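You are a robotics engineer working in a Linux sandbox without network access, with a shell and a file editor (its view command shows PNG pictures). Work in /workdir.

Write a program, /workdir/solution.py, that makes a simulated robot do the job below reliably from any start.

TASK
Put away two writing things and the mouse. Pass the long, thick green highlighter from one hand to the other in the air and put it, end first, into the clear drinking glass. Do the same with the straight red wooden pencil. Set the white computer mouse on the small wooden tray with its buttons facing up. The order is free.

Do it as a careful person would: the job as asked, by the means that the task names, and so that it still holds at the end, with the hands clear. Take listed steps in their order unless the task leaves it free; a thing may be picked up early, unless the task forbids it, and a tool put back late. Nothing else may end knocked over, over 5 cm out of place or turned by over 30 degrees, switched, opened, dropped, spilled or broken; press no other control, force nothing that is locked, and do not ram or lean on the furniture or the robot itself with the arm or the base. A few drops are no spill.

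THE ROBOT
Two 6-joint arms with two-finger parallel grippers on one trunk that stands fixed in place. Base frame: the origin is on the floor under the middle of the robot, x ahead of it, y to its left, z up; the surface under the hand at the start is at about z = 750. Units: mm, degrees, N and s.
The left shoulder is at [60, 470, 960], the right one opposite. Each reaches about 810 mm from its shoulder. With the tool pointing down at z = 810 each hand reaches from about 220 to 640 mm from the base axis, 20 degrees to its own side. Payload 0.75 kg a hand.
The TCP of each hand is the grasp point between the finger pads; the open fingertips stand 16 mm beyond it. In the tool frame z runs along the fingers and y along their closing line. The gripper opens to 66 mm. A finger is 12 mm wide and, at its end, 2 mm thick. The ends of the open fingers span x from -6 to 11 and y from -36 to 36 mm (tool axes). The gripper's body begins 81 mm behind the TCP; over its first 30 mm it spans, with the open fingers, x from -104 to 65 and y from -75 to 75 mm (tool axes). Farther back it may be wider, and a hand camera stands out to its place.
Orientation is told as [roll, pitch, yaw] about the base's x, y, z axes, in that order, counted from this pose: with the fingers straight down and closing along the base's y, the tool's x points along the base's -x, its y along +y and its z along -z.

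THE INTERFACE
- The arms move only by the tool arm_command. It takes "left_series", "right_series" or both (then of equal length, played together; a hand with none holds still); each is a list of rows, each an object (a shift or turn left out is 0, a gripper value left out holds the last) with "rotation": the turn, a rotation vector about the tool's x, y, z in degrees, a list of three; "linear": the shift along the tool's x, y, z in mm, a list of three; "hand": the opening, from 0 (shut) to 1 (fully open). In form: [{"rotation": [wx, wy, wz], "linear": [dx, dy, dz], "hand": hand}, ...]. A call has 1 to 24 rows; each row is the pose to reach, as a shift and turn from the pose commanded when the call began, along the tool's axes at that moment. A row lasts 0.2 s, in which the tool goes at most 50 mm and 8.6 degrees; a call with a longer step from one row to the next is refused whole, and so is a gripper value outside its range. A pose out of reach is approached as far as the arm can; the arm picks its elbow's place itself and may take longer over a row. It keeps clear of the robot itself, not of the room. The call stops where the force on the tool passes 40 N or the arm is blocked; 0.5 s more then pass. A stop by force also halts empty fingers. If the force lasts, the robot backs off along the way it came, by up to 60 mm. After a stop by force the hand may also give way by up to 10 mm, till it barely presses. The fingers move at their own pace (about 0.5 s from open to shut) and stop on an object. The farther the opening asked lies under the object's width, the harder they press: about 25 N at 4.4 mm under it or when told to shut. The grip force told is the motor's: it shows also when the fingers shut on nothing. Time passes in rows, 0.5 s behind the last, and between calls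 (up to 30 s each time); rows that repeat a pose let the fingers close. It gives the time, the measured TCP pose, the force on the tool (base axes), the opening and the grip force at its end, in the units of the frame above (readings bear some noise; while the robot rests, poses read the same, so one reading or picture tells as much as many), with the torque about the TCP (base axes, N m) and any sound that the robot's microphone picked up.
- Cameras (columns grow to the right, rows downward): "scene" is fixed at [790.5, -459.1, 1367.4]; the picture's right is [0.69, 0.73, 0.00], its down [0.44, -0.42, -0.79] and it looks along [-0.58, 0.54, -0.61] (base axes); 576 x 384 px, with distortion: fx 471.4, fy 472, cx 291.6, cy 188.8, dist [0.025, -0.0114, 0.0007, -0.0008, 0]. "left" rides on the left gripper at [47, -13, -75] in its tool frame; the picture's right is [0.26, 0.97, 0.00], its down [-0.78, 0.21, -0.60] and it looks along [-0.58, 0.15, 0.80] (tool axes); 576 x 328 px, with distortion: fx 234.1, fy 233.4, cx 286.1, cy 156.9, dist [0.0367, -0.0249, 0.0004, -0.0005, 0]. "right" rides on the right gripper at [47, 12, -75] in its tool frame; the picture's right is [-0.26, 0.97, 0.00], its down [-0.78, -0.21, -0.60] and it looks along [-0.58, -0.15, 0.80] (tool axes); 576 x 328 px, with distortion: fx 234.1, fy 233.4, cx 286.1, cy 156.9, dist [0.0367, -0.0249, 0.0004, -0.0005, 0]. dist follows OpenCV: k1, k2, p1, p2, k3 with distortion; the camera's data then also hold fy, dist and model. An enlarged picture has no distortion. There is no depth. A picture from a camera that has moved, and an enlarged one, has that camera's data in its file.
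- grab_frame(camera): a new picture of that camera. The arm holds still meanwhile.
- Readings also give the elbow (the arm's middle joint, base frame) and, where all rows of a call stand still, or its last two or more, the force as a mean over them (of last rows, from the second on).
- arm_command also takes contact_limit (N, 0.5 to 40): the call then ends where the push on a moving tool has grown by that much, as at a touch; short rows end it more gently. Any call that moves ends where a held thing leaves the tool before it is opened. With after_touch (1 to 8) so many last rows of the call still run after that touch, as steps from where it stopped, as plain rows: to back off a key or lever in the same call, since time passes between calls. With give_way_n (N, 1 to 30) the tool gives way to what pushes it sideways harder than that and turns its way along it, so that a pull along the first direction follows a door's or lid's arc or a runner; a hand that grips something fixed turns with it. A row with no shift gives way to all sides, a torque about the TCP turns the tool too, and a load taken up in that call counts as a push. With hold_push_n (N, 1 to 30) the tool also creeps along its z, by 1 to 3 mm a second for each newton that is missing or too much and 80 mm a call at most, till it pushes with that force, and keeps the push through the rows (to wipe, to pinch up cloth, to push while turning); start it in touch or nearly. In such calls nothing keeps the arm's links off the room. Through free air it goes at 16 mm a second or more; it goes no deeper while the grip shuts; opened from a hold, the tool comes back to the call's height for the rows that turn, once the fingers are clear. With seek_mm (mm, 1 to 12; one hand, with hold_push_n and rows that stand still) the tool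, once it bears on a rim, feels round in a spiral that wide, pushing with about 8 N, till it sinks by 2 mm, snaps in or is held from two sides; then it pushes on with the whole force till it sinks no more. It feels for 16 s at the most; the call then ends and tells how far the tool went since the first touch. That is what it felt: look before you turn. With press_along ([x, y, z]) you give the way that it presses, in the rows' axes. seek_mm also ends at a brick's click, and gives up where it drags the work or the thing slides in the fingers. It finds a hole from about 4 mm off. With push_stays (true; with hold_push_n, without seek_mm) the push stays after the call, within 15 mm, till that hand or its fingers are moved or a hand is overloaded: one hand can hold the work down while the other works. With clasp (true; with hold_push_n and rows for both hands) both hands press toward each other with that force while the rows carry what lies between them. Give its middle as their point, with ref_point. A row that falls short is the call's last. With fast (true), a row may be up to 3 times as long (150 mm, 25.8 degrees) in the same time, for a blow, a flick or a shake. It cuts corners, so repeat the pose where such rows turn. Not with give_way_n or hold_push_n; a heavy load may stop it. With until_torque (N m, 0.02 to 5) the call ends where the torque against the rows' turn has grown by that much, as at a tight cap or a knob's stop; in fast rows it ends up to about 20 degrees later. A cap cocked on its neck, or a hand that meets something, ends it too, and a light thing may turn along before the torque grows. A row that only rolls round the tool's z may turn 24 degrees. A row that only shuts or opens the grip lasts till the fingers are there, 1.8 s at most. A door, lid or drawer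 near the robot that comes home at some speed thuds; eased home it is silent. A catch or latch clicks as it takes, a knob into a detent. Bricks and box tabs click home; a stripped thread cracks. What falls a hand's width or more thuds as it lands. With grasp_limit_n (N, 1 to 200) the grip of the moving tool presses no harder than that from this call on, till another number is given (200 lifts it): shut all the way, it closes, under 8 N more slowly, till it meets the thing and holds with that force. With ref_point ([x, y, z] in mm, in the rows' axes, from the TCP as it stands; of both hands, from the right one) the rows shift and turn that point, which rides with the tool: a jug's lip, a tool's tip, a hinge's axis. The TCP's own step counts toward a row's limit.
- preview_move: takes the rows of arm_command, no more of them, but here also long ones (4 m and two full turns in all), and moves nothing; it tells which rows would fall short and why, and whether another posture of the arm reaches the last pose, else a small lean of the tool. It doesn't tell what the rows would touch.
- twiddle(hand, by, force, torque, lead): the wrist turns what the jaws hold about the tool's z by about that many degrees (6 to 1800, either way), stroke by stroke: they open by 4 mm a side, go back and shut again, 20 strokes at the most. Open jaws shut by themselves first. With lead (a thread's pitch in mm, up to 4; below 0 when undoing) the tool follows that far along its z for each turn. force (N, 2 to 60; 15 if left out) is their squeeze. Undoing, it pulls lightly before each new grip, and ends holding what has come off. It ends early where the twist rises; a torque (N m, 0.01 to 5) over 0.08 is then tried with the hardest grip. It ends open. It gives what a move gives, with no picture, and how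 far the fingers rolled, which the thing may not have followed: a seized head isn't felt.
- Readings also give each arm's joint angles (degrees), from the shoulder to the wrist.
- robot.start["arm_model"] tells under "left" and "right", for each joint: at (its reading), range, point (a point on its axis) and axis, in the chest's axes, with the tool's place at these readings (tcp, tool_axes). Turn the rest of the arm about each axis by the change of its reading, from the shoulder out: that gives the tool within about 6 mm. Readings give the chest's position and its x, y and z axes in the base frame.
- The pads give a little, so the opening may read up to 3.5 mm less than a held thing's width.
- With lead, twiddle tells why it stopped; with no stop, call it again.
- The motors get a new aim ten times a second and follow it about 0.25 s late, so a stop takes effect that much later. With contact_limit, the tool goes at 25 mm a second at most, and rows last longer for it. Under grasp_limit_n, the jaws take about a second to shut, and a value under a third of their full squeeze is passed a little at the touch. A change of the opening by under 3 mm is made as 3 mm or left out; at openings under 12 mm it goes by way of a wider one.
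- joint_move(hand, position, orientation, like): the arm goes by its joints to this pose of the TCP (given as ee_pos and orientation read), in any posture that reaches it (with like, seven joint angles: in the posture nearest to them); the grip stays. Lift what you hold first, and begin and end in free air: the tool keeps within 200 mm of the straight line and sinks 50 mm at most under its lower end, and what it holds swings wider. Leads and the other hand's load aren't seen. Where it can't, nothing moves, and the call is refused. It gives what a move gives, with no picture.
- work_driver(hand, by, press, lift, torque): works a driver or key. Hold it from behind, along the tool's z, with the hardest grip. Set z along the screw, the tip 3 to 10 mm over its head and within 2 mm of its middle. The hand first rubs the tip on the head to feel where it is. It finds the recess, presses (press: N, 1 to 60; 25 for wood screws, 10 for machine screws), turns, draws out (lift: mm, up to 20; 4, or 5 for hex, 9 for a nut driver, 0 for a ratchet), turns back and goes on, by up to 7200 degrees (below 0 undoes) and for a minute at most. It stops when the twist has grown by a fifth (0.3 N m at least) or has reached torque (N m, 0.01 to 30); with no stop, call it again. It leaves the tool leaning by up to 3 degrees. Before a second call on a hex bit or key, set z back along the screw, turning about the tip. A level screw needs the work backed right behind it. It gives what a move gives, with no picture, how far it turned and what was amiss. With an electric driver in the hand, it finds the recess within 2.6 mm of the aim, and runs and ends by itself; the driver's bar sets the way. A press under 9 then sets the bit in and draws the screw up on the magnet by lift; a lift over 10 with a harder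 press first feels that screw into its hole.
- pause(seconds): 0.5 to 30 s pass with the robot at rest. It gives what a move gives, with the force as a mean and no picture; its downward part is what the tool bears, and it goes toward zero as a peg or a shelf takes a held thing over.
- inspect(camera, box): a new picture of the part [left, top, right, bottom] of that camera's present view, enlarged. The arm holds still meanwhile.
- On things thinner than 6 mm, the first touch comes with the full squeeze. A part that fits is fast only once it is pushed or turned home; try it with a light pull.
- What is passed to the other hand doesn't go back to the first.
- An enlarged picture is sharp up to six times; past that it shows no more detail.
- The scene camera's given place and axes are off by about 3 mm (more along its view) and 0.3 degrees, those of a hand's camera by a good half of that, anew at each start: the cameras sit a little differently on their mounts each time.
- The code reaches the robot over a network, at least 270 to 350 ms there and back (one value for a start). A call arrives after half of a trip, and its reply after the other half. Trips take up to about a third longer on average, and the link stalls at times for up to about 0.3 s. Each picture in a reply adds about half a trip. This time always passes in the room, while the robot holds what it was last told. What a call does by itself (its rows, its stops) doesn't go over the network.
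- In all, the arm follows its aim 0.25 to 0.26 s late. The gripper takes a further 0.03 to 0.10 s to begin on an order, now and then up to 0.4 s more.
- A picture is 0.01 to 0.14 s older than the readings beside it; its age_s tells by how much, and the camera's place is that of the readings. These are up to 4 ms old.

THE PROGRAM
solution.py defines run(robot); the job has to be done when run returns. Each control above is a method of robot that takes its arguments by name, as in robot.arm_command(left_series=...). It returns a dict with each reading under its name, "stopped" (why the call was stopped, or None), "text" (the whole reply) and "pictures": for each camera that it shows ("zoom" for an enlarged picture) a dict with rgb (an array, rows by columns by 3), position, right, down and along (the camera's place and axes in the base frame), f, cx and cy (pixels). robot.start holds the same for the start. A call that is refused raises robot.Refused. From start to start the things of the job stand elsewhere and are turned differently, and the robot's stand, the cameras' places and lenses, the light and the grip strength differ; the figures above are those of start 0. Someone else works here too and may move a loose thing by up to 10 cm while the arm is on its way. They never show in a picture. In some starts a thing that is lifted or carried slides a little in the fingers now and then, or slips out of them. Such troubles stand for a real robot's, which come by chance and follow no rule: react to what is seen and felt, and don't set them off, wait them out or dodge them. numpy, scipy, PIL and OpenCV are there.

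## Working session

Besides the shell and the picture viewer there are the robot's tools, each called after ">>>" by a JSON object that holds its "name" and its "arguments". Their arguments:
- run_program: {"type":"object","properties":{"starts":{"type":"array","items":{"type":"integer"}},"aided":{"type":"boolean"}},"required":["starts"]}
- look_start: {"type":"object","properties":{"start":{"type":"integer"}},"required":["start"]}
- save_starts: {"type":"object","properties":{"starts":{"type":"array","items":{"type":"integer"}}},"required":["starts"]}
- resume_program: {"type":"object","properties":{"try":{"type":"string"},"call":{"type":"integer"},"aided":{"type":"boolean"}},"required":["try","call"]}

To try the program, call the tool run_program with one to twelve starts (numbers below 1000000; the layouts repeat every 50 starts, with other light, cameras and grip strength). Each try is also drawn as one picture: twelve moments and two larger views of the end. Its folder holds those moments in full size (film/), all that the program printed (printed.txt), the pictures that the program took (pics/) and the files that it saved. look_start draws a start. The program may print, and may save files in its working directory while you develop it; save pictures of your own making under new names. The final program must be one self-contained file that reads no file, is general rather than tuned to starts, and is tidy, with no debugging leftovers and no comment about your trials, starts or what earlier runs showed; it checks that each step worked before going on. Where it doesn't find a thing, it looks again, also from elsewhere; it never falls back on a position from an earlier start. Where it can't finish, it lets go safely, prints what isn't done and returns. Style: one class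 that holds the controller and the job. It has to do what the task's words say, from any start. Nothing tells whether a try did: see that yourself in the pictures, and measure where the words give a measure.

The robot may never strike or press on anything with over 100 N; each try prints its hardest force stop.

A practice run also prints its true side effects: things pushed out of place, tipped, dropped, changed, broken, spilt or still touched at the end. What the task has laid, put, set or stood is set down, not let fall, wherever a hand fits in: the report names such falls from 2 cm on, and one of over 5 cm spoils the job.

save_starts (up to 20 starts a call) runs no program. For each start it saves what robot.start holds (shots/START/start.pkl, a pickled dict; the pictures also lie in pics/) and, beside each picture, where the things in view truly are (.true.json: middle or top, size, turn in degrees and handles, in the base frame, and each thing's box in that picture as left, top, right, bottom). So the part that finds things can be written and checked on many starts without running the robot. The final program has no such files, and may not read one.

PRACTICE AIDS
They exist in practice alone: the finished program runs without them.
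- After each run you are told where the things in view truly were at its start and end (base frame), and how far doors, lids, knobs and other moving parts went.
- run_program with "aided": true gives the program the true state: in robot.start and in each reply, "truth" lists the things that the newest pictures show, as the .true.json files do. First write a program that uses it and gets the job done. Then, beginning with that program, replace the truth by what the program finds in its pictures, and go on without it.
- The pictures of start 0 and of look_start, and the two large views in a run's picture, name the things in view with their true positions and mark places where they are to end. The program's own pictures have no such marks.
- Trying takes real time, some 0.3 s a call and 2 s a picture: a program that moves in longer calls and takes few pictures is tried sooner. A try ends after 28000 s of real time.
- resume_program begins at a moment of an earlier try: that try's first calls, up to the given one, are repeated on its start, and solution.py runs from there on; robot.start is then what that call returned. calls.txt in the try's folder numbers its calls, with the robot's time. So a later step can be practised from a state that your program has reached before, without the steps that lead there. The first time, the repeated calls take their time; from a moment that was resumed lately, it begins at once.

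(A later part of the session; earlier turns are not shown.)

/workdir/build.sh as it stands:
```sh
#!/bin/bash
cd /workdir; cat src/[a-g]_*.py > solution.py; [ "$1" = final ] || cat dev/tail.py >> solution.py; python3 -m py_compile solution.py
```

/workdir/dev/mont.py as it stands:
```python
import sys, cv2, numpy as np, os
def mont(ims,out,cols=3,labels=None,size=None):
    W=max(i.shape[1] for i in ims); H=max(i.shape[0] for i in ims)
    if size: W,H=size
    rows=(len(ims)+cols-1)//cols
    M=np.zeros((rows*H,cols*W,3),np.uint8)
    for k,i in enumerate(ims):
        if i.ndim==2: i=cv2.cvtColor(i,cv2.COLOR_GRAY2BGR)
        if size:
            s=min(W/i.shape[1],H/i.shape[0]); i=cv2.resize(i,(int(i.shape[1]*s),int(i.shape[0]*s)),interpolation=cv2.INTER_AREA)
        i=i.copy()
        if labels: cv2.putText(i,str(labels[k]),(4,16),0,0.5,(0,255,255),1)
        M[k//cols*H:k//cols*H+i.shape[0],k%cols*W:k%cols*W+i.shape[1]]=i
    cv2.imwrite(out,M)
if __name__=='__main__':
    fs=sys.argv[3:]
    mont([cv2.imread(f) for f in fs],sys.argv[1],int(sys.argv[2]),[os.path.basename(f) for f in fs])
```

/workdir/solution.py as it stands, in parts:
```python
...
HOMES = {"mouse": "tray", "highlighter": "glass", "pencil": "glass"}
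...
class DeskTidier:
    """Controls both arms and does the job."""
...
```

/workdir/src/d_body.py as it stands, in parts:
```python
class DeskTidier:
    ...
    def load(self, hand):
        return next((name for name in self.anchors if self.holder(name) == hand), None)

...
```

```bash
cd /workdir; cat dev/tail.py | cut -c1-260; sed -n 195,245p runs/035_start220/dbg.txt | cut -c1-170 | head -5; grep -n "" runs/035_start427/dbg.txt | sed -n '/\[24[0-9] /,/\[275 /p' | cut -c1-200
```

```text
# ======== development only ========
import pickle, time, traceback
np.set_printoptions(suppress=True, precision=1, linewidth=220)
_NAME={'highlighter':'highlighter','pencil':'pencil','drinking glass':'glass','computer mouse':'mouse','wooden tray':'tray'}
class _Tap:
    def __init__(s, r): s.r=r; s.start=r.start; s.Refused=r.Refused; s.n=0; s.log=[('start',{},r.start)]; s.truth={}; s.t=0
    def __getattr__(s, k):
        def f(**kw):
            s.n+=1; rep=getattr(s.r,k)(**kw); s.t=rep.get('time',s.t)
            s.log.append((k,kw,{a:b for a,b in rep.items() if a!='pictures'}))
            for t in rep.get('truth') or []:
                if t['name'] in _NAME: s.truth[_NAME[t['name']]]=t
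            if rep.get('stopped'): _say('STOP',rep['stopped'])
            return rep
        return f
_L=open('dbg.txt','w'); _S=Record(tap=None,depth=0)
def _say(*a): print('[%d %.0fs]'%(_S.tap.n,_S.tap.t),*a,file=_L,flush=True)
def _wrap(name, after):
    if not hasattr(DeskTidier,name): return
    f=getattr(DeskTidier,name)
    def g(self,*a,**k):
        t=time.process_time()
        try: r=f(self,*a,**k)
        except Exception as e: _say('  !!',name,[x for x in a if isinstance(x,str)],e); raise
        after(self,r,time.process_time()-t,*a,**k); return r
    setattr(DeskTidier,name,g)
def _moved(tag):
    def g(s,r,t,hand,pose,*a,**k):
        _say(tag,hand,pose[:3,3],'miss',(s.spot(hand)-pose[:3,3]),between(pose,s.pose(hand))[3:],'q',s.arms[hand].q.round().astype(int),'w',s.width(hand),'F',s.reading[hand+'_ft_force'],'cpu %.1f'%t)
    return g
for _n in ('travel','slide'): _wrap(_n,_moved(_n))
_wrap('send',lambda s,r,t,hand,aims: None)
_wrap('grip',lambda s,r,t,h,w:_say('grip',h,w,'->',s.width(h),s.reading[h+'_grip_force']))
_develop=develop
def develop(p):
    v=_develop(p); v.rgb=p['rgb']; v.first=None
    if p.get('dist') is not None: v.rgb=cv2.undistort(p['rgb'],np.array([[v.focal[0],0,v.centre[0]],[0,v.focal[1],v.centre[1]],[0,0,1]]),np.array(p['dist']))
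    return v
def _matched(s,f,t,v,names):
    if v.first is None or (list(names)==v.names and f.score>v.first.score):
        v.first=f; v.names=list(names); im=v.rgb[:,:,::-1].copy()
        for e in f.edges:
            for u,q in zip(e.where,e.quality): cv2.circle(im,(int(u[0]*8),int(u[1]*8)),6,(255,255,0) if q>.3 else (0,0,255),-1,cv2.LINE_AA,3)
        cv2.imwrite('fit_%03d.jpg'%_S.tap.n,im)
_wrap('match',_matched)
_absorb=DeskTidier.absorb
def absorb(s,v,names,**k):
    names=list(names); rel=lambda n:place(inv(s.pose(v.camera)) if v.camera in HANDS else np.eye(4),s.spot(n))
    b={n:rel(n) for n in names if n not in HANDS}; v.first=None; r=_absorb(s,v,names,**k); f=v.first
    _say('  see',v.camera,'sur %.0f'%f.surprise if f else '',' '.join('%s %.2f%s'%(n[:4],x,'' if n in HANDS else str(rel(n)-b[n]) if n in r else ' REJ') for n,x in sorted(f.support.items())) if f else '')
    for n in r:
        if n in s.anchors and s.holder(n):
            p=s.in_tool(n); t=_S.tap.truth.get(n)
            _say('     held',n[:4],p[:3,3],'ang %.1f'%np.degrees(np.arctan2(p[2,0],p[0,0])),('map-truth',s.spot(n)+s.pose(n)[:3,2]*10.5*(n=='mouse')-t['centre']) if t else '')
    return r
DeskTidier.absorb=absorb
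_wrap('adopt',lambda s,r,t,v,n,g,*a,**k:_say('  adopt',n,v.camera,r,'HOME' if k else '',g[0][:3,3],'sup %.2f'%v.first.support.get(n,0),(s.spot(n),s.pose(n)[:3,0].round(2).tolist()) if r else ''))
_wrap('prepare',lambda s,r,t:_say('CAL',[(s.mean[s.slots[h,'joints']],s.mean[s.slots[h,'lens']][:3]) for h in HANDS],{n[:4]:s.spot(n)[:2] for n in s.anchors},'cpu %.0f'%t))
for _n in ('pick','hand_over','insert','set_aside','recover','find','put_mouse','check_home','verify','plan_meeting','plan_grasp'):
    _wrap(_n,lambda s,r,t,*a,_n=_n,**k:_n=='verify' or _say('DONE',_n,[x for x in a if isinstance(x,str)],'cpu %.0f'%t))
_wrap('take',lambda s,r,t,n,h,*a:_say('  attach',n,h,s.in_tool(n)[:3,3],s.in_tool(n)[:3,0].round(2).tolist()))
def run(robot):
    _S.tap=_Tap(robot)
    try:
        job=DeskTidier(_S.tap); job.work()
    except Exception:
        _say(traceback.format_exc()); print(traceback.format_exc()[-600:])
    pickle.dump(_S.tap.log,open('log.pkl','wb'))
[182 300s]   adopt pencil scene False  [274. 286. 754.] sup 0.89 
[183 300s]   adopt pencil scene False  [284. 244. 754.] sup 0.27 
[184 300s]   adopt pencil scene False  [264. 328. 754.] sup 0.78 
[185 300s]   adopt pencil scene False  [252. 370. 754.] sup 0.00 
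[186 310s] travel left [ 232.2  389.8 1080. ] miss [-1.8  0.9  0.1] [0.1 0.1 0.1] q [ 24 -32 115   2  96   0] w 65.5 F [6.6, -5.6, 4.0] cpu 0.0
250:[240 467s] travel left [512.   -8.1 917.7] miss [-1.1 -0.6 -2.1] [0.4 0.6 0.2] q [ 42  48  50  23  54 -48] w 66.1 F [-21.1, 19.1, -1.8] cpu 0.1
251:[243 467s]   see left sur 3 glas 0.65[-0.3  0.1 -0.6] high 0.91[-0.4  0.3 -0.5] penc 0.88[ 0.   0.2 -0.5] tray 1.00[-0.3  0.6  0.1]
252:[243 467s]      held penc [44.1  0.  50.8] ang 43.6 
253:[243 467s]   see scene sur 0 
254:[243 467s]   see right sur 0 penc 1.00[ 0. -0. -0.]
255:[243 467s]      held penc [44.1  0.  50.8] ang 43.6 
256:[244 471s] slide right [ 575.5 -167.9 1001.9] miss [-0.8  0.3 -1.7] [-0.   0.2 -0.3] q [ 13  44  55  66  79 -84] w 6.4 F [30.1, 5.2, -0.8] cpu 0.0
257:[247 471s]   see left sur 1 glas 0.63[ 0.2  0.1 -0.4] high 0.86[ 0.2 -0.  -0.4] penc 0.89[ 0.7 -0.3 -0. ] tray 1.00[ 0.2  0.1 -0.1]
258:[247 471s]      held penc [44.6 -0.1 51.2] ang 43.1 
259:[247 471s]   see scene sur 0 
260:[247 471s]   see right sur 0 penc 1.00[-0.4  0.  -0. ]
261:[247 471s]      held penc [44.2 -0.  51.1] ang 43.3 
262:[250 480s] slide right [ 560.9 -143.2  919. ] miss [ 0.4  0.1 -0.2] [ 0.   0.2 -0. ] q [ 15  48  64  70  71 -95] w 6.4 F [-0.5, 0.2, -7.6] cpu 0.0
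263:[253 480s]   see left sur 1 glas 0.53 REJ high 0.88[ 0.1  0.1 -0.2] penc 0.92[ 1.1 -0.3 -1.2] tray 1.00[ 0.1  0.1 -0.1]
264:[253 480s]      held penc [43.5  0.2 52.2] ang 44.5 
265:[253 480s]   see scene sur 0 
266:[253 480s]   see right sur 0 penc 1.00[ 0.  -0.1 -0.4]
267:[253 480s]      held penc [43.5  0.1 51.9] ang 44.4 
268:[257 483s]   see left sur 1 glas 0.54 REJ high 0.89[ 0.1  0.1 -0.2] penc 0.90[ 0.  -0.  -0.3] tray 1.00[ 0.1  0.1 -0.1]
269:[257 483s]      held penc [43.5  0.  51.9] ang 44.3 
270:[257 483s]   see scene sur 0 
271:[257 483s]   see right sur 0 penc 1.00[-0.1 -0.  -0. ]
272:[257 483s]      held penc [43.4  0.  51.9] ang 44.3 
273:[258 486s]   !! verify [] the glass is not where it was expected
274:[258 486s]   !! insert ['pencil'] the glass is not where it was expected
275:[259 489s] slide left [503.7  21.1 958.8] miss [-1.1  1.   1.7] [0.  0.2 0.1] q [ 40  39  57  23  57 -49] w 66.1 F [21.2, -18.1, 0.4] cpu 0.0
276:[261 496s] travel left [ 300.4  469.8 1079.9] miss [-1.2  0.8  3.4] [-0.3 -0.2 -0.4] q [  1 -23 108  -3  94  -2] w 66.1 F [-0.2, -1.3, -8.4] cpu 0.1
277:[261 496s] DONE recover ['pencil'] cpu 0
278:[262 496s]   see scene sur 0 
279:[264 496s]   adopt glass scene False  [270. 476. 750.] sup 0.33 
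280:[265 496s]   adopt glass scene False  [252. 172. 750.] sup 0.32 
281:[266 496s]   adopt glass scene False  [276.   2. 750.] sup 0.00 
282:[267 496s]   adopt glass scene False  [314. 294. 750.] sup 0.15 
283:[269 507s] travel right [ 402.  -300.   925.7] miss [ 0.3 -1.7 -1. ] [ 0.3  0.2 -0.1] q [  -2   18  118   68   75 -124] w 6.4 F [2.4, -0.2, 6.2] cpu 0.5
284:[270 507s]   see scene sur 0 glas 0.96[ 0.5 -0.  -0. ] high 0.97[-0.  -0.1  0. ]
285:[270 507s] DONE find ['glass'] cpu 1
286:[272 517s] travel right [ 575.  -165.5 1024.9] miss [1.2 1.7 0.3] [ 0.  -0.1  0.2] q [33 30 58 -9 63 40] w 6.4 F [-18.8, -12.3, -7.1] cpu 0.1
287:[274 524s] travel left [511.7  -8.  917.7] miss [-1.7 -0.7 -2.5] [0.3 0.3 0.1] q [ 42  47  51  23  54 -48] w 66.1 F [-20.7, 18.6, -1.9] cpu 0.1
288:[277 524s]   see left sur 2 glas 0.45 REJ high 0.88[-0.4 -0.  -0.2] penc 1.00[-0.  -1.5 -0.3] tray 1.00[-0.2  0.1  0. ]
289:[277 524s]      held penc [44.6  0.  51.3] ang 44.4 
290:[277 524s]   see scene sur 1 glas 0.92[0.1 0.1 0. ] high 0.96[0.1 0.  0. ] mous 1.00[ 0.1 -0.  -0. ] penc 1.00[ 0.6 -0.8 -0.2] tray 1.00[ 0.1 -0.   0. ]
291:[277 524s]      held penc [44.2 -0.2 51.6] ang 44.5 
292:[277 524s]   see right sur 0 penc 1.00[-0.2  0.1  0.1]
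293:[277 524s]      held penc [44.  -0.1 51.7] ang 44.5 
294:[278 528s] slide right [ 570.1 -162.2 1006.1] miss [-1.2  0.9 -0.7] [ 0.1 -0.2  0.1] q [34 29 63 -9 58 42] w 6.4 F [22.4, 14.5, 4.1] cpu 0.0
295:[281 528s]   see left sur 1 glas 0.50 REJ high 0.89[ 0.1  0.1 -0.2] penc 1.00[-0.1  0.2 -0.2] tray 1.00[ 0.1  0.2 -0. ]
296:[281 528s]      held penc [43.8 -0.1 51.6] ang 44.3 
297:[281 528s]   see scene sur 0 glas 0.96[ 0.   0.1 -0. ] high 0.97[-0. -0.  0.] mous 1.00[ 0. -0. -0.] penc 1.00[ 0.1 -0.2 -0.1] tray 1.00[ 0. -0.  0.]
298:[281 528s]      held penc [43.8 -0.2 51.7] ang 44.4 
299:[281 528s]   see right sur 0 penc 1.00[0.1 0.1 0.1]
300:[281 528s]      held penc [43.9 -0.1 51.8] ang 44.4 
301:[282 534s] slide right [ 544.7 -147.7  923. ] miss [-0.4  0.6 -1.9] [ 0.3 -0.1 -0. ] q [ 37  30  78 -14  44  50] w 6.4 F [2.4, 1.6, 4.7] cpu 0.0
302:[285 534s]   see left sur 1 glas 0.45 REJ high 0.91[ 0.2  0.  -0.1] penc 1.00[ 0.8 -0.6  0.3] tray 1.00[ 0.2  0.1 -0. ]
303:[285 534s]      held penc [44.7 -0.1 52. ] ang 44.4 
304:[285 534s]   see scene sur 0 glas 0.97[-0.3 -0.2  0. ] high 0.87[-0. -0.  0.] mous 1.00[0. 0. 0.] penc 1.00[ 0.  -0.1 -0.2] tray 1.00[ 0. -0.  0.]
305:[285 534s]      held penc [44.8 -0.2 52.1] ang 44.6 
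306:[285 534s]   see right sur 1 glas 0.92[-0.1  0.5 -0.1] penc 1.00[-0.5  0.1 -0.6]
307:[285 534s]      held penc [44.3 -0.1 51.5] ang 44.5 
308:[286 538s] slide right [ 541.5 -145.8  911.7] miss [-0.9  0.3 -2.4] [ 0.2 -0.2 -0.1] q [ 37  31  80 -15  42  52] w 6.4 F [2.9, 1.7, 6.2] cpu 0.0
309:[287 540s] grip right 24 -> 24.4 0.2
310:[288 543s] slide right [ 514.2 -152.9  957. ] miss [-2.2  0.1 -1.7] [0.2 0.2 0.3] q [ 39  23  84 -15  47  53] w 24.4 F [15.0, 11.4, -2.2] cpu 0.0
311:[289 543s]   see left sur 1 glas 0.54 REJ high 0.93[ 0.2  0.  -0. ] tray 1.00[0.2 0.1 0. ]
312:[289 543s]   adopt pencil left True HOME [ 549.2 -110.6  835.3] sup 0.00 (array([ 538.1, -129.9,  832.1]), [-0.53, 0.29, -0.8])
313:[289 543s] DONE check_home ['pencil', 'left'] cpu 1
314:[289 543s] DONE insert ['pencil'] cpu 4
315:[291 552s] travel left [ 300.4  469.8 1079.9] miss [-0.5  0.3  2.6] [-0.4 -0.2  0.4] q [  1 -23 108  -3  94  -2] w 66.1 F [0.7, -1.3, -7.6] cpu 0.1
316:[293 557s] travel right [ 300.2 -470.2 1079.9] miss [0.1 0.5 1.6] [-0.  -0.2 -0. ] q [ -1 -23 109   2  93   0] w 24.4 F [2.3, 1.1, -8.2] cpu 0.1
317:[294 557s]   see scene sur 1 glas 0.83[ 0.3  0.1 -0. ] mous 1.00[-0.  0.  0.] penc 0.98[ 0.5 -0.9 -0.4] tray 1.00[-0.  0.  0.]
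318:[294 557s]   adopt highlighter scene True HOME [ 535.1 -110.6  818.9] sup 0.00 (array([ 511.2, -102.2,  819. ]), [-0.43, 0.22, 0.88])
319:[294 557s] DONE check_home ['highlighter', 'scene'] cpu 2
320:[295 557s]   see scene sur 1 glas 0.78[-0.  0. -0.] high 0.94[ 0.  -0.3  0.4] penc 1.00[ 0.  -0.1 -0.1] tray 0.91[0.1 0.1 0. ]
321:[295 557s]   adopt mouse scene True HOME [ 371.4 -120.8  759. ] sup 0.00 (array([ 371.7, -120.7,  758.8]), [-0.66, -0.75, -0.01])
322:[295 557s] DONE check_home ['mouse', 'scene'] cpu 0
323:[296 557s]   see scene sur 0 glas 0.90[-0.1  0.1  0. ] high 0.95[-0.1 -0.2  0.2] mous 1.00[-0.1 -0.1  0.1] tray 1.00[-0. -0. -0.]
324:[296 557s]   adopt pencil scene True HOME [ 549.6 -110.6  835.3] sup 0.00 (array([ 542.8, -129.2,  832.9]), [-0.46, 0.34, -0.82])
325:[296 557s] DONE check_home ['pencil', 'scene'] cpu 1
```

```bash
cd /workdir; ./build.sh; cat >> solution.py <<'E'
_search=DeskTidier.search
DeskTidier.search=lambda s,v,n: False if v.camera=='scene' and n in HOMES else _search(s,v,n)
E
```

```text
(no output)
```

>>> {"name": "run_program", "arguments": {"starts": [378,220,425,351,503,524]}}

```text
start 378: the program ran to its end; ended at 666 s after 321 calls; force stops 0; side effects: none; picture: runs/036_start378/film.png
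truly, at the start (base frame, mm): highlighter middle [435.0, 89.0, 758.0], turned -124.0 degrees; drinking glass middle [486.0, -246.0, 796.0], turned 92.0 degrees; pencil middle [300.0, 252.0, 754.0], turned -52.0 degrees; computer mouse middle [351.0, -67.0, 761.0], turned -28.0 degrees; wooden tray middle [308.0, -215.0, 756.0], turned 29.0 degrees; main mouse button middle [354.0, -32.0, 761.0], slid to -0.0 (shut 0.0, open 1.0); scroll wheel middle [364.0, -42.0, 763.0], turned to -0.0 degrees (shut 0.0, open 360.0); menu mouse button middle [378.0, -44.0, 761.0], slid to -0.0 (shut 0.0, open 1.0); cassette middle [565.0, 150.0, 756.0], turned -87.0 degrees; patch lead plug middle [531.0, 257.0, 755.0], turned -11.0 degrees; recorder stop key middle [605.0, 276.0, 806.0], slid to -0.0 (shut 0.0, open 3.0); recorder forward key middle [605.0, 303.0, 806.0], slid to -0.0 (shut 0.0, open 3.0); recorder rewind key middle [605.0, 330.0, 806.0], slid to -0.0 (shut 0.0, open 3.0); recorder play key middle [605.0, 357.0, 806.0], slid to -0.0 (shut 0.0, open 3.0); microphone plug middle [676.0, 175.0, 756.0], turned -90.0 degrees; patch lead middle [543.0, 379.0, 753.0]
truly, at the end (base frame, mm): highlighter middle [479.0, -235.0, 818.0], turned 122.0 degrees; drinking glass middle [486.0, -246.0, 796.0], turned 92.0 degrees; pencil middle [505.0, -263.0, 833.0], turned -66.0 degrees; computer mouse middle [307.0, -216.0, 768.0], turned -60.0 degrees; wooden tray middle [307.0, -216.0, 756.0], turned 29.0 degrees; menu mouse button middle [342.0, -211.0, 769.0], slid to -0.0 (shut 0.0, open 1.0); scroll wheel middle [332.0, -202.0, 771.0], turned to -0.0 degrees (shut 0.0, open 360.0); main mouse button middle [329.0, -188.0, 769.0], slid to -0.0 (shut 0.0, open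 1.0); sponge middle [590.0, -250.0, 766.0]; notebook cover middle [700.0, -470.0, 762.0], turned to -0.0 degrees (shut 0.0, open 178.0); notebook middle [700.0, -470.0, 755.0], turned 94.0 degrees; recorder record key middle [605.0, 384.0, 806.0], slid to -0.0 (shut 0.0, open 3.0); usb stick middle [571.0, 583.0, 754.0], turned -70.0 degrees; rechargeable battery middle [700.0, -40.0, 757.0], turned -90.0 degrees
truly, parts that move: main mouse button slides from 0 (shut) to 1 (open) mm: -0 at the start, -0 to -0 on the way, -0 at the end; scroll wheel turns from 0 (shut) to 360 (open) degrees: -0 at the start, -0 to -0 on the way, -0 at the end; menu mouse button slides from 0 (shut) to 1 (open) mm: -0 at the start, -0 to -0 on the way, -0 at the end; recorder stop key slides from 0 (shut) to 3 (open) mm: -0 at the start, -0 to -0 on the way, -0 at the end; recorder forward key slides from 0 (shut) to 3 (open) mm: -0 at the start, -0 to -0 on the way, -0 at the end; recorder rewind key slides from 0 (shut) to 3 (open) mm: -0 at the start, -0 to -0 on the way, -0 at the end; recorder play key slides from 0 (shut) to 3 (open) mm: -0 at the start, -0 to -0 on the way, -0 at the end; recorder record key slides from 0 (shut) to 3 (open) mm: -0 at the start, -0 to -0 on the way, -0 at the end
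the pencil is not where it was expected
All three things are put away.

start 220: the program ran to its end; ended at 627 s after 328 calls; force stops 0; side effects: none; picture: runs/036_start220/film.png
truly, at the start (base frame, mm): highlighter middle [447.0, 237.0, 758.0], turned -27.0 degrees; drinking glass middle [471.0, -56.0, 796.0], turned 110.0 degrees; pencil middle [277.0, 283.0, 754.0], turned 104.0 degrees; computer mouse middle [361.0, -5.0, 761.0], turned 0.0 degrees; wooden tray middle [394.0, -281.0, 756.0], turned -160.0 degrees; main mouse button middle [347.0, 28.0, 761.0], slid to -0.0 (shut 0.0, open 1.0); scroll wheel middle [361.0, 23.0, 763.0], turned to -0.0 degrees (shut 0.0, open 360.0); menu mouse button middle [374.0, 28.0, 761.0], slid to -0.0 (shut 0.0, open 1.0); patch lead plug middle [531.0, 257.0, 755.0], turned -11.0 degrees; cassette middle [565.0, 150.0, 756.0], turned -87.0 degrees; recorder stop key middle [605.0, 276.0, 806.0], slid to -0.0 (shut 0.0, open 3.0); recorder forward key middle [605.0, 303.0, 806.0], slid to -0.0 (shut 0.0, open 3.0); recorder rewind key middle [605.0, 330.0, 806.0], slid to -0.0 (shut 0.0, open 3.0); recorder play key middle [605.0, 357.0, 806.0], slid to -0.0 (shut 0.0, open 3.0); patch lead middle [543.0, 379.0, 753.0]; recorder record key middle [605.0, 384.0, 806.0], slid to -0.0 (shut 0.0, open 3.0)
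truly, at the end (base frame, mm): highlighter middle [480.0, -70.0, 820.0], turned -60.0 degrees; drinking glass middle [471.0, -56.0, 796.0], turned 110.0 degrees; pencil middle [467.0, -33.0, 831.0], turned -100.0 degrees; computer mouse middle [393.0, -282.0, 768.0], turned -71.0 degrees; wooden tray middle [393.0, -281.0, 756.0], turned -160.0 degrees; menu mouse button middle [429.0, -283.0, 769.0], slid to -0.0 (shut 0.0, open 1.0); main mouse button middle [420.0, -258.0, 769.0], slid to -0.0 (shut 0.0, open 1.0)
truly, parts that move: main mouse button slides from 0 (shut) to 1 (open) mm: -0 at the start, -0 to -0 on the way, -0 at the end; scroll wheel turns from 0 (shut) to 360 (open) degrees: -0 at the start, -0 to -0 on the way, 0 at the end; menu mouse button slides from 0 (shut) to 1 (open) mm: -0 at the start, -0 to -0 on the way, -0 at the end; recorder stop key slides from 0 (shut) to 3 (open) mm: -0 at the start, -0 to -0 on the way, -0 at the end; recorder forward key slides from 0 (shut) to 3 (open) mm: -0 at the start, -0 to -0 on the way, -0 at the end; recorder rewind key slides from 0 (shut) to 3 (open) mm: -0 at the start, -0 to -0 on the way, -0 at the end; recorder play key slides from 0 (shut) to 3 (open) mm: -0 at the start, -0 to -0 on the way, -0 at the end; recorder record key slides from 0 (shut) to 3 (open) mm: -0 at the start, -0 to -0 on the way, -0 at the end
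the mouse has left the right hand
All three things are put away.

start 425: the program ran to its end; ended at 635 s after 299 calls; force stops 0; side effects: none; picture: runs/036_start425/film.png
truly, at the start (base frame, mm): highlighter middle [444.0, 106.0, 758.0], turned -165.0 degrees; drinking glass middle [486.0, -135.0, 796.0], turned -51.0 degrees; pencil middle [344.0, 218.0, 754.0], turned -150.0 degrees; computer mouse middle [409.0, 0.0, 761.0], turned 45.0 degrees; wooden tray middle [335.0, -312.0, 756.0], turned 139.0 degrees; menu mouse button middle [395.0, 32.0, 761.0], slid to -0.0 (shut 0.0, open 1.0); scroll wheel middle [389.0, 20.0, 763.0], turned to -0.0 degrees (shut 0.0, open 360.0); main mouse button middle [376.0, 14.0, 761.0], slid to -0.0 (shut 0.0, open 1.0); patch lead plug middle [531.0, 207.0, 755.0], turned -11.0 degrees; cassette middle [565.0, 100.0, 756.0], turned -87.0 degrees; recorder stop key middle [605.0, 226.0, 806.0], slid to -0.0 (shut 0.0, open 3.0); recorder forward key middle [605.0, 253.0, 806.0], slid to -0.0 (shut 0.0, open 3.0); recorder rewind key middle [605.0, 280.0, 806.0], slid to -0.0 (shut 0.0, open 3.0); recorder play key middle [605.0, 307.0, 806.0], slid to -0.0 (shut 0.0, open 3.0); patch lead middle [543.0, 329.0, 753.0]; recorder record key middle [605.0, 334.0, 806.0], slid to -0.0 (shut 0.0, open 3.0)
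truly, at the end (base frame, mm): highlighter middle [484.0, -127.0, 816.0], turned 90.0 degrees; drinking glass middle [486.0, -135.0, 796.0], turned -51.0 degrees; pencil middle [494.0, -159.0, 832.0], turned -92.0 degrees; computer mouse middle [337.0, -309.0, 769.0], turned 52.0 degrees; wooden tray middle [335.0, -311.0, 756.0], turned 139.0 degrees; patch lead plug middle [547.0, 448.0, 755.0], turned -171.0 degrees; usb stick middle [571.0, 533.0, 754.0], turned -70.0 degrees; recorder record key middle [605.0, 334.0, 806.0], slid to -0.0 (shut 0.0, open 3.0); patch lead middle [543.0, 329.0, 753.0]; recorder play key middle [605.0, 307.0, 806.0], slid to -0.0 (shut 0.0, open 3.0); recorder rewind key middle [605.0, 280.0, 806.0], slid to -0.0 (shut 0.0, open 3.0)
truly, parts that move: menu mouse button slides from 0 (shut) to 1 (open) mm: -0 at the start, -0 to -0 on the way, -0 at the end; scroll wheel turns from 0 (shut) to 360 (open) degrees: -0 at the start, -0 to -0 on the way, -0 at the end; main mouse button slides from 0 (shut) to 1 (open) mm: -0 at the start, -0 to -0 on the way, -0 at the end; recorder stop key slides from 0 (shut) to 3 (open) mm: -0 at the start, -0 to -0 on the way, -0 at the end; recorder forward key slides from 0 (shut) to 3 (open) mm: -0 at the start, -0 to -0 on the way, -0 at the end; recorder rewind key slides from 0 (shut) to 3 (open) mm: -0 at the start, -0 to -0 on the way, -0 at the end; recorder play key slides from 0 (shut) to 3 (open) mm: -0 at the start, -0 to -0 on the way, -0 at the end; recorder record key slides from 0 (shut) to 3 (open) mm: -0 at the start, -0 to -0 on the way, -0 at the end
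All three things are put away.

start 351: the program ran to its end; ended at 668 s after 326 calls; force stops 0; side effects: none; picture: runs/036_start351/film.png
truly, at the start (base frame, mm): highlighter middle [346.0, 266.0, 758.0], turned 4.0 degrees; drinking glass middle [393.0, -76.0, 796.0], turned 66.0 degrees; pencil middle [377.0, 142.0, 754.0], turned -174.0 degrees; computer mouse middle [386.0, 39.0, 761.0], turned -112.0 degrees; wooden tray middle [368.0, -214.0, 756.0], turned 155.0 degrees; main mouse button middle [421.0, 39.0, 761.0], slid to -0.0 (shut 0.0, open 1.0); menu mouse button middle [411.0, 14.0, 761.0], slid to -0.0 (shut 0.0, open 1.0); cassette middle [565.0, 200.0, 756.0], turned -87.0 degrees; patch lead plug middle [531.0, 307.0, 755.0], turned -11.0 degrees; recorder stop key middle [605.0, 326.0, 806.0], slid to -0.0 (shut 0.0, open 3.0); recorder forward key middle [605.0, 353.0, 806.0], slid to -0.0 (shut 0.0, open 3.0); recorder rewind key middle [605.0, 380.0, 806.0], slid to -0.0 (shut 0.0, open 3.0); recorder play key middle [605.0, 407.0, 806.0], slid to -0.0 (shut 0.0, open 3.0); sponge middle [590.0, -200.0, 766.0]
truly, at the end (base frame, mm): highlighter middle [451.0, -90.0, 816.0], turned -2.0 degrees; drinking glass middle [443.0, -88.0, 796.0], turned 72.0 degrees; pencil middle [422.0, -77.0, 832.0], turned -2.0 degrees; computer mouse middle [369.0, -214.0, 768.0], turned 64.0 degrees; wooden tray middle [369.0, -214.0, 756.0], turned 155.0 degrees; main mouse button middle [334.0, -212.0, 770.0], slid to -0.0 (shut 0.0, open 1.0); scroll wheel middle [344.0, -201.0, 771.0], turned to -0.0 degrees (shut 0.0, open 360.0); menu mouse button middle [345.0, -188.0, 769.0], slid to -0.0 (shut 0.0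, open 1.0); patch lead middle [543.0, 429.0, 753.0]; recorder record key middle [605.0, 434.0, 806.0], slid to -0.0 (shut 0.0, open 3.0); recorder play key middle [605.0, 407.0, 806.0], slid to -0.0 (shut 0.0, open 3.0); recorder rewind key middle [605.0, 380.0, 806.0], slid to -0.0 (shut 0.0, open 3.0); recorder forward key middle [605.0, 353.0, 806.0], slid to -0.0 (shut 0.0, open 3.0); patch lead plug middle [531.0, 307.0, 755.0], turned -11.0 degrees; recorder stop key middle [605.0, 326.0, 806.0], slid to -0.0 (shut 0.0, open 3.0)
truly, parts that move: main mouse button slides from 0 (shut) to 1 (open) mm: -0 at the start, -0 to -0 on the way, -0 at the end; menu mouse button slides from 0 (shut) to 1 (open) mm: -0 at the start, -0 to -0 on the way, -0 at the end; recorder stop key slides from 0 (shut) to 3 (open) mm: -0 at the start, -0 to -0 on the way, -0 at the end; recorder forward key slides from 0 (shut) to 3 (open) mm: -0 at the start, -0 to -0 on the way, -0 at the end; recorder rewind key slides from 0 (shut) to 3 (open) mm: -0 at the start, -0 to -0 on the way, -0 at the end; recorder play key slides from 0 (shut) to 3 (open) mm: -0 at the start, -0 to -0 on the way, -0 at the end; recorder record key slides from 0 (shut) to 3 (open) mm: -0 at the start, -0 to -0 on the way, -0 at the end; scroll wheel turns from 0 (shut) to 360 (open) degrees: -0 at the start, -0 to -0 on the way, -0 at the end
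the pencil lies otherwise in the fingers than was thought
All three things are put away.

start 503: the program ran to its end; ended at 567 s after 286 calls; force stops 0; side effects: none; picture: runs/036_start503/film.png
truly, at the start (base frame, mm): highlighter middle [529.0, 159.0, 758.0], turned -67.0 degrees; drinking glass middle [566.0, -43.0, 796.0], turned -140.0 degrees; pencil middle [437.0, 98.0, 754.0], turned 114.0 degrees; computer mouse middle [369.0, -75.0, 761.0], turned 12.0 degrees; wooden tray middle [424.0, -246.0, 756.0], turned -162.0 degrees; scroll wheel middle [363.0, -48.0, 763.0], turned to -0.0 degrees (shut 0.0, open 360.0); main mouse button middle [349.0, -46.0, 761.0], slid to -0.0 (shut 0.0, open 1.0); menu mouse button middle [375.0, -40.0, 761.0], slid to -0.0 (shut 0.0, open 1.0)
truly, at the end (base frame, mm): highlighter middle [568.0, -59.0, 820.0], turned -95.0 degrees; drinking glass middle [566.0, -43.0, 796.0], turned -140.0 degrees; pencil middle [556.0, -65.0, 832.0], turned 88.0 degrees; computer mouse middle [424.0, -248.0, 768.0], turned -72.0 degrees; wooden tray middle [424.0, -248.0, 756.0], turned -162.0 degrees; menu mouse button middle [460.0, -251.0, 770.0], slid to -0.0 (shut 0.0, open 1.0); main mouse button middle [451.0, -225.0, 768.0], slid to -0.0 (shut 0.0, open 1.0)
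truly, parts that move: scroll wheel turns from 0 (shut) to 360 (open) degrees: -0 at the start, -0 to -0 on the way, -0 at the end; main mouse button slides from 0 (shut) to 1 (open) mm: -0 at the start, -0 to -0 on the way, -0 at the end; menu mouse button slides from 0 (shut) to 1 (open) mm: -0 at the start, -0 to -0 on the way, -0 at the end; recorder stop key slides from 0 (shut) to 3 (open) mm: -0 at the start, -0 to -0 on the way, -0 at the end; recorder forward key slides from 0 (shut) to 3 (open) mm: -0 at the start, -0 to -0 on the way, -0 at the end; recorder rewind key slides from 0 (shut) to 3 (open) mm: -0 at the start, -0 to -0 on the way, -0 at the end; recorder play key slides from 0 (shut) to 3 (open) mm: -0 at the start, -0 to -0 on the way, -0 at the end; recorder lid turns from 0 (shut) to 95 (open) degrees: -0 at the start, -0 to -0 on the way, -0 at the end
All three things are put away.

start 524: the program ran to its end; ended at 632 s after 301 calls; force stops 0; side effects: none; picture: runs/036_start524/film.png
truly, at the start (base frame, mm): highlighter middle [378.0, 132.0, 758.0], turned -99.0 degrees; drinking glass middle [451.0, -45.0, 796.0], turned 93.0 degrees; pencil middle [249.0, 202.0, 754.0], turned -135.0 degrees; computer mouse middle [266.0, -76.0, 761.0], turned -171.0 degrees; wooden tray middle [263.0, -221.0, 756.0], turned -28.0 degrees; main mouse button middle [285.0, -106.0, 761.0], slid to -0.0 (shut 0.0, open 1.0); menu mouse button middle [258.0, -110.0, 761.0], slid to -0.0 (shut 0.0, open 1.0); sponge middle [540.0, -300.0, 766.0]; patch lead plug middle [481.0, 207.0, 755.0], turned -11.0 degrees; cassette middle [515.0, 100.0, 756.0], turned -87.0 degrees; recorder stop key middle [555.0, 226.0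, 806.0], slid to -0.0 (shut 0.0, open 3.0); recorder forward key middle [555.0, 253.0, 806.0], slid to -0.0 (shut 0.0, open 3.0); rechargeable battery middle [650.0, -90.0, 757.0], turned -90.0 degrees; recorder rewind key middle [555.0, 280.0, 806.0], slid to -0.0 (shut 0.0, open 3.0); rechargeable battery middle [650.0, -60.0, 757.0], turned -90.0 degrees; rechargeable battery middle [650.0, -30.0, 757.0], turned -90.0 degrees
truly, at the end (base frame, mm): highlighter middle [461.0, -58.0, 820.0], turned -67.0 degrees; drinking glass middle [451.0, -45.0, 796.0], turned 93.0 degrees; pencil middle [452.0, -69.0, 832.0], turned -73.0 degrees; computer mouse middle [263.0, -222.0, 768.0], turned 62.0 degrees; wooden tray middle [263.0, -222.0, 756.0], turned -28.0 degrees; main mouse button middle [228.0, -219.0, 769.0], slid to -0.0 (shut 0.0, open 1.0); menu mouse button middle [241.0, -195.0, 769.0], slid to -0.0 (shut 0.0, open 1.0); sponge middle [540.0, -300.0, 766.0]
truly, parts that move: main mouse button slides from 0 (shut) to 1 (open) mm: -0 at the start, -0 to -0 on the way, -0 at the end; menu mouse button slides from 0 (shut) to 1 (open) mm: -0 at the start, -0 to -0 on the way, -0 at the end; recorder stop key slides from 0 (shut) to 3 (open) mm: -0 at the start, -0 to -0 on the way, -0 at the end; recorder forward key slides from 0 (shut) to 3 (open) mm: -0 at the start, -0 to -0 on the way, -0 at the end; recorder rewind key slides from 0 (shut) to 3 (open) mm: -0 at the start, -0 to -0 on the way, -0 at the end; recorder record key slides from 0 (shut) to 3 (open) mm: -0 at the start, -0 to -0 on the way, -0 at the end; recorder play key slides from 0 (shut) to 3 (open) mm: -0 at the start, -0 to -0 on the way, -0 at the end; scroll wheel turns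 from 0 (shut) to 360 (open) degrees: -0 at the start, -0 to -0 on the way, -0 at the end
All three things are put away.
```

```bash
cd /workdir; python dev/s.py 036 2>&1 | grep -v "adopt.*False" | cut -c1-200 | head -60; grep -n "glas" runs/036_start351/dbg.txt | grep -n "REJ\|adopt" | cut -c1-200 | head -20; grep -n -B12 -A6 "adopt glass scene True" runs/036_start351/dbg.txt | tail -22 | cut -c1-200
```

```text
== 036_start220
[139 292s] STOP stopped in row 16 (right hand): the held thing left the tool; the commanded pose is now the measured one
[139 292s]   !! send ['right'] the mouse has left the right hand
[141 297s] slide right [ 356.7 -127.2  864.6] miss [ 0.8  3.  11.1] [ 0.  -1.4  0.3] q [51 32 81 -4 74 -2] w 12.0 F [-1.0, -3.7, -8.9] cpu 0.0
[152 313s]   adopt mouse right True  [ 348. -108.  750.] sup 0.31 (array([ 349.7, -107.8,  750. ]), [0.44, 0.9, -0.0])
== 036_start351
[127 288s] DONE set_aside ['mouse'] cpu 0
[150 327s]   adopt glass scene True  [444. -88. 750.] sup 0.97 (array([445.8, -89. , 750. ]), [1.0, 0.01, 0.0])
[263 535s]   !! verify [] the pencil lies otherwise in the fingers than was thought
[269 547s] slid penc [11.7  0.1 -1.8] 1 deg
== 036_start378
[236 498s]   !! verify [] the pencil is not where it was expected
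[246 514s]   adopt pencil left True  [314. 182. 754.] sup 0.19 (array([310.5, 186.4, 754. ]), [0.63, -0.78, -0.0])
== 036_start425
[161 362s] slide left [464.3 116.  763.5] miss [ 0.9 -2.   4.1] [-0.5  0.2 -0.4] q [  42   51   66   -1   62 -127] w 31.5 F [-19.7, 15.9, 10.1] cpu 0.0
[206 452s] slid high [3.3 0.5 0. ] 0 deg
[236 512s] slide left [361.3 233.8 763.5] miss [ 3.3 -0.5  4.7] [-0.6  0.2 -0.7] q [  39   28  113   -1   38 -114] w 22.4 F [-11.8, 8.4, 13.9] cpu 0.0
[246 530s] slid penc [ 0.7 -0.8 -3.5] -3 deg
== 036_start503
== 036_start524
1:2:[5 4s]   adopt glass scene True  [396. -74. 750.] sup 0.98 (array([396.6, -75.6, 750. ]), [1.0, -0.02, 0.0])
33:136:[148 327s]   see scene sur 1 glas 0.02 REJ mous 0.61 REJ penc 0.87[-0.  0.  0.] tray 1.00[ 0.1  0.  -0. ]
34:137:[150 327s]   adopt glass scene True  [444. -88. 750.] sup 0.97 (array([445.8, -89. , 750. ]), [1.0, 0.01, 0.0])
35:156:[166 355s]   adopt glass scene False  [726.  68. 750.] sup 0.53 
36:157:[167 355s]   adopt glass scene False  [238.  98. 750.] sup 0.00 
37:158:[168 355s]   adopt glass scene False  [336. 156. 750.] sup 0.00 
38:159:[169 355s]   adopt glass scene False  [ 568. -262.  750.] sup 0.23 
43:208:[217 446s]   see left sur 1 glas 0.57 REJ high 0.98[-0.3  0.1  0. ] mous 1.00[-0.5 -0.4 -0.6] tray 0.97[-0.4 -0.4 -0.6]
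65:324:[319 648s]   see left sur 0 glas 0.59 REJ high 0.24 REJ mous 0.97[-0. -0.  0.] tray 0.97[-0. -0.  0.]
66:330:[324 664s]   see scene sur 0 glas 0.87[-0.1 -0.1 -0. ] mous 1.00[-0. -0.  0.] penc 0.15 REJ tray 1.00[-0.  0.  0.]
7-[11 22s] travel left [402.3 -34.1 934.2] miss [0.9 1.5 1.5] [-0.1  0.   0.1] q [ 53  42  54   9  65 -68] w 65.9 F [17.6, -23.6, 2.3] cpu 0.0
8-[12 22s]   see left sur 1 glas 0.79[-0.9 -0.1 -0.1] left 0.85 tray 0.91[-0.8 -0.2 -0.1]
--
125-[134 305s]   see right sur 7 high 1.00[-0.1 -2.5 -1.3] mous 0.95[-0.1 -1.9 -1.3] penc 0.77[-0.2 -2.1 -1.3]
126-[135 307s] grip right 66 -> 65.9 0.0
127-[138 313s] slide right [327.9  37.7 788. ] miss [0.6 0.1 1.2] [ 0.1 -0.2 -0.1] q [ 62  58  48   0  75 -26] w 65.9 F [1.1, 0.1, -6.3] cpu 0.0
128-[139 313s]   see right sur 1 high 0.99[0.3 0.  0. ] mous 0.91[ 0.3  0.  -0.3] penc 0.77[ 0.2  0.1 -0.1]
129-[141 318s] slide right [328.   37.5 771. ] miss [-0.4  0.6  0.5] [-0.1 -0.  -0. ] q [ 62  60  48   0  73 -26] w 65.9 F [-10.0, -16.9, -2.6] cpu 0.0
130-[142 318s]   see right sur 2 high 0.99[ 0.1 -0.4 -0.3] mous 0.93[-0.2 -0.2 -0.6] penc 0.75[ 0.1 -0.3 -0.5]
131-[143 321s] slide right [328.1  37.9 763.5] miss [2.1 2.6 2.3] [ 0.4 -0.6 -0.1] q [ 62  60  47   0  73 -26] w 65.9 F [-15.2, -26.3, 6.9] cpu 0.0
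132-[145 324s] grip right 0 -> 56.9 33.2
133-[145 324s]   attach mouse right [10.1  0.  17.6] [1.0, 0.0, -0.01]
134-[147 327s]   see right sur 2 high 0.99[-0.1 -0.5 -0.2] mous 0.88[ 0.2  0.  -2.5] penc 0.84[-0.2 -0.4 -0.2]
135-[147 327s]      held mous [10.3  0.  15. ] ang -0.4 
136-[148 327s]   see scene sur 1 glas 0.02 REJ mous 0.61 REJ penc 0.87[-0.  0.  0.] tray 1.00[ 0.1  0.  -0. ]
137:[150 327s]   adopt glass scene True  [444. -88. 750.] sup 0.97 (array([445.8, -89. , 750. ]), [1.0, 0.01, 0.0])
138-[150 327s] DONE pick ['mouse', 'right'] cpu 2
139-[152 338s] travel right [ 379.8 -219.7  801.1] miss [-0.2 -1.5 -0.6] [0.3 0.1 0.1] q [ 38  26 107   0  48  64] w 56.9 F [12.7, 11.6, -6.4] cpu 0.2
140-[154 338s]   see right sur 6 mous 0.93[ 0.3 -0.1  1.4] tray 1.00[-0.1  0.3 -0. ]
141-[154 338s]      held mous [10.5 -0.1 16.4] ang -0.9 
142-[154 338s]   see scene sur 3 mous 1.00[ 0.6 -0.7 -1.5] tray 1.00[ 0.3 -0.3  0. ]
143-[154 338s]      held mous [10.2 -0.2 17.4] ang -0.9 
```

```bash
cd /workdir; sed -n 108,126p runs/036_start351/dbg.txt | cut -c1-200; ls runs/036_start351 | grep "fit_1[23]"
```

```text
[120 270s]   see left sur 0 mous 0.95[-0.8 -0.1  0.2] penc 0.92[-0. -0.  0.]
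[120 270s]      held mous [-0.8 -0.1 17.8] ang 170.6 
[121 270s]   see scene sur 1 glas 0.79[-0.3  0.1 -0. ] mous 0.85[0.3 0.1 0.4] penc 0.85[-0.1  0.1  0. ] tray 1.00[0. 0. 0.]
[121 270s]      held mous [-0.7 -0.2 17.7] ang 170.6 
[121 270s] DONE pick ['mouse', 'left'] cpu 1
[123 278s] travel left [329.1  33.5 803.3] miss [-1.5  1.1 -0.5] [ 0.1  0.  -0.1] q [ 58  38  85   4  50 -40] w 56.9 F [11.9, -17.8, -6.9] cpu 0.0
[124 282s] slide left [329.1  33.5 766.3] miss [-1.9  0.5  2. ] [ 0. -0.  0.] q [ 58  42  85   4  45 -41] w 56.9 F [-1.7, 5.0, 11.2] cpu 0.0
[126 285s] grip left 60.8 -> 60.8 0.0
[127 288s] DONE set_aside ['mouse'] cpu 0
[127 288s] DONE put_mouse [] cpu 2
[128 288s]   see scene sur 0 tray 1.00[-0.1 -0.  -0. ]
[128 288s] DONE find ['tray'] cpu 0
[129 288s]   see scene sur 0 glas 1.00[-0.   0.1 -0. ] mous 0.93[-1.7  0.5  0. ] penc 0.75[-0. -0. -0.]
[129 288s] DONE find ['mouse'] cpu 0
[129 288s] DONE plan_grasp ['mouse'] cpu 0
[131 297s] travel left [ 300.2  470.2 1079.9] miss [0.6 1.7 2.6] [-0.2 -0.3  0.1] q [  1 -22 108  -3  94  -2] w 60.8 F [1.4, -0.8, -7.0] cpu 0.1
[133 305s] travel right [327.4  37.5 811. ] miss [ 0.8 -1.1 -1.9] [ 0.2  0.1 -0.4] q [ 62  56  47   0  77 -26] w 65.9 F [-13.5, -28.0, 2.0] cpu 0.1
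[134 305s]   see right sur 7 high 1.00[-0.1 -2.5 -1.3] mous 0.95[-0.1 -1.9 -1.3] penc 0.77[-0.2 -2.1 -1.3]
[135 307s] grip right 66 -> 65.9 0.0
fit_120.jpg
fit_121.jpg
fit_128.jpg
fit_129.jpg
fit_134.jpg
fit_139.jpg
```

```bash
cd /workdir; R=runs/036_start351; python dev/mont.py /tmp/m.png 2 $R/fit_129.jpg $R/fit_148.jpg $R/fit_134.jpg $R/fit_149.jpg 2>/dev/null || python dev/mont.py /tmp/m.png 2 $R/fit_129.jpg $R/fit_148.jpg $R/fit_134.jpg $R/fit_150.jpg; python - <<'E'
import pickle
L=pickle.load(open('runs/036_start351/log.pkl','rb'))
for i in range(130,148):
    k,kw,r=L[i]
    if 'right_ee_pos' in r: print(i,k,r['right_ee_pos'],r['right_ft_force'],r['text'][-80:].replace('\n',' | ') if 'sound' in r['text'] else '')
E
```

```text
130 arm_command [232.6, -390.2, 1087.3] [1.7, 0.7, 0.2] 
131 arm_command [232.5, -390.4, 1087.3] [1.2, 0.7, -0.5] 
132 arm_command [336.7, -82.7, 937.9] [-10.0, -14.5, -2.1] 
133 arm_command [326.5, 35.0, 806.4] [-13.5, -28.0, 2.0] 
135 arm_command [326.4, 35.4, 806.6] [-12.4, -23.6, 2.0] 
136 arm_command [325.2, 36.7, 783.2] [2.7, 6.3, 5.3] 
137 arm_command [327.3, 33.8, 783.7] [15.5, 31.0, -5.2] 
138 arm_command [327.9, 36.2, 787.6] [1.1, 0.1, -6.3] 
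140 arm_command [326.1, 34.4, 766.0] [4.9, 5.4, 4.3] 
141 arm_command [326.8, 36.3, 770.1] [-10.0, -16.9, -2.6] 
143 arm_command [329.4, 38.5, 764.9] [-15.2, -26.3, 6.9] 
144 arm_command [329.8, 38.3, 765.6] [-9.2, -16.9, -1.5] 
145 arm_command [329.7, 38.8, 766.7] [-10.6, -20.8, 1.2] 
146 arm_command [329.4, 38.3, 802.5] [-1.9, -3.0, -8.6] 
```

View /tmp/m.png

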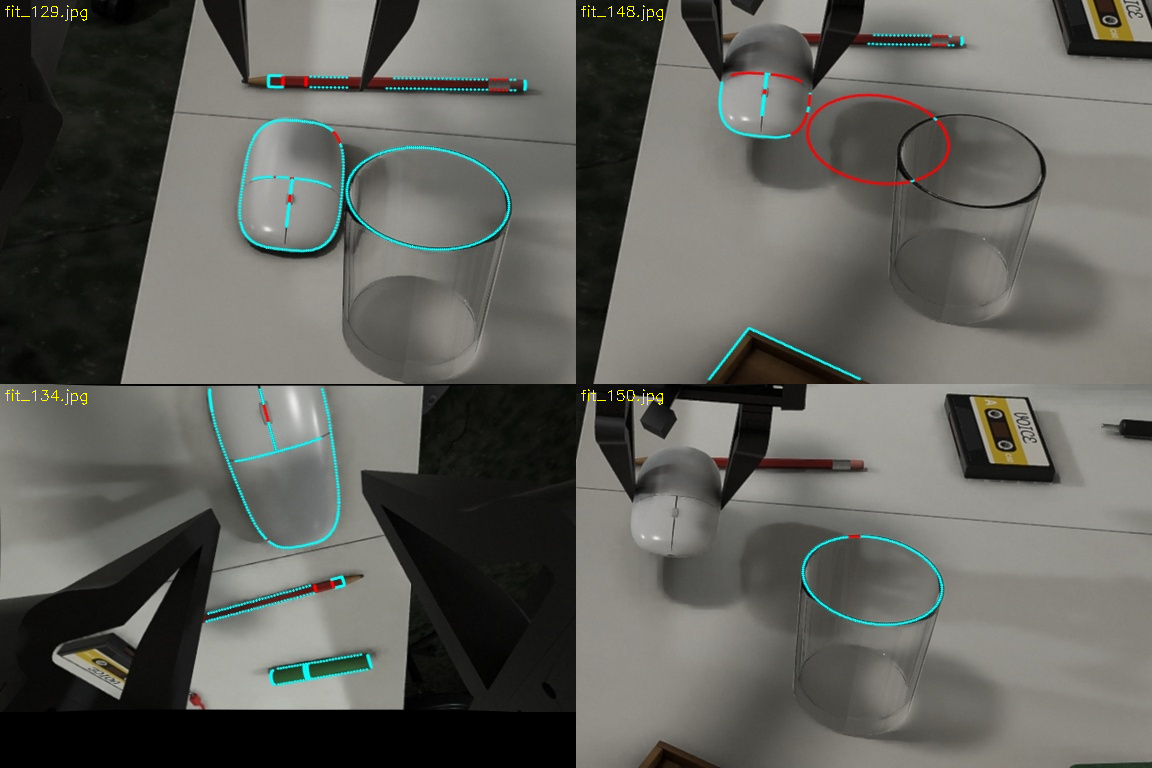

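```bash
cd /workdir; ./build.sh; rm -rf dev/src036; cp -r src dev/src036; tail -3 solution.py
```

```text
    except Exception:
        _say(traceback.format_exc()); print(traceback.format_exc()[-600:])
    pickle.dump(_S.tap.log,open('log.pkl','wb'))
```

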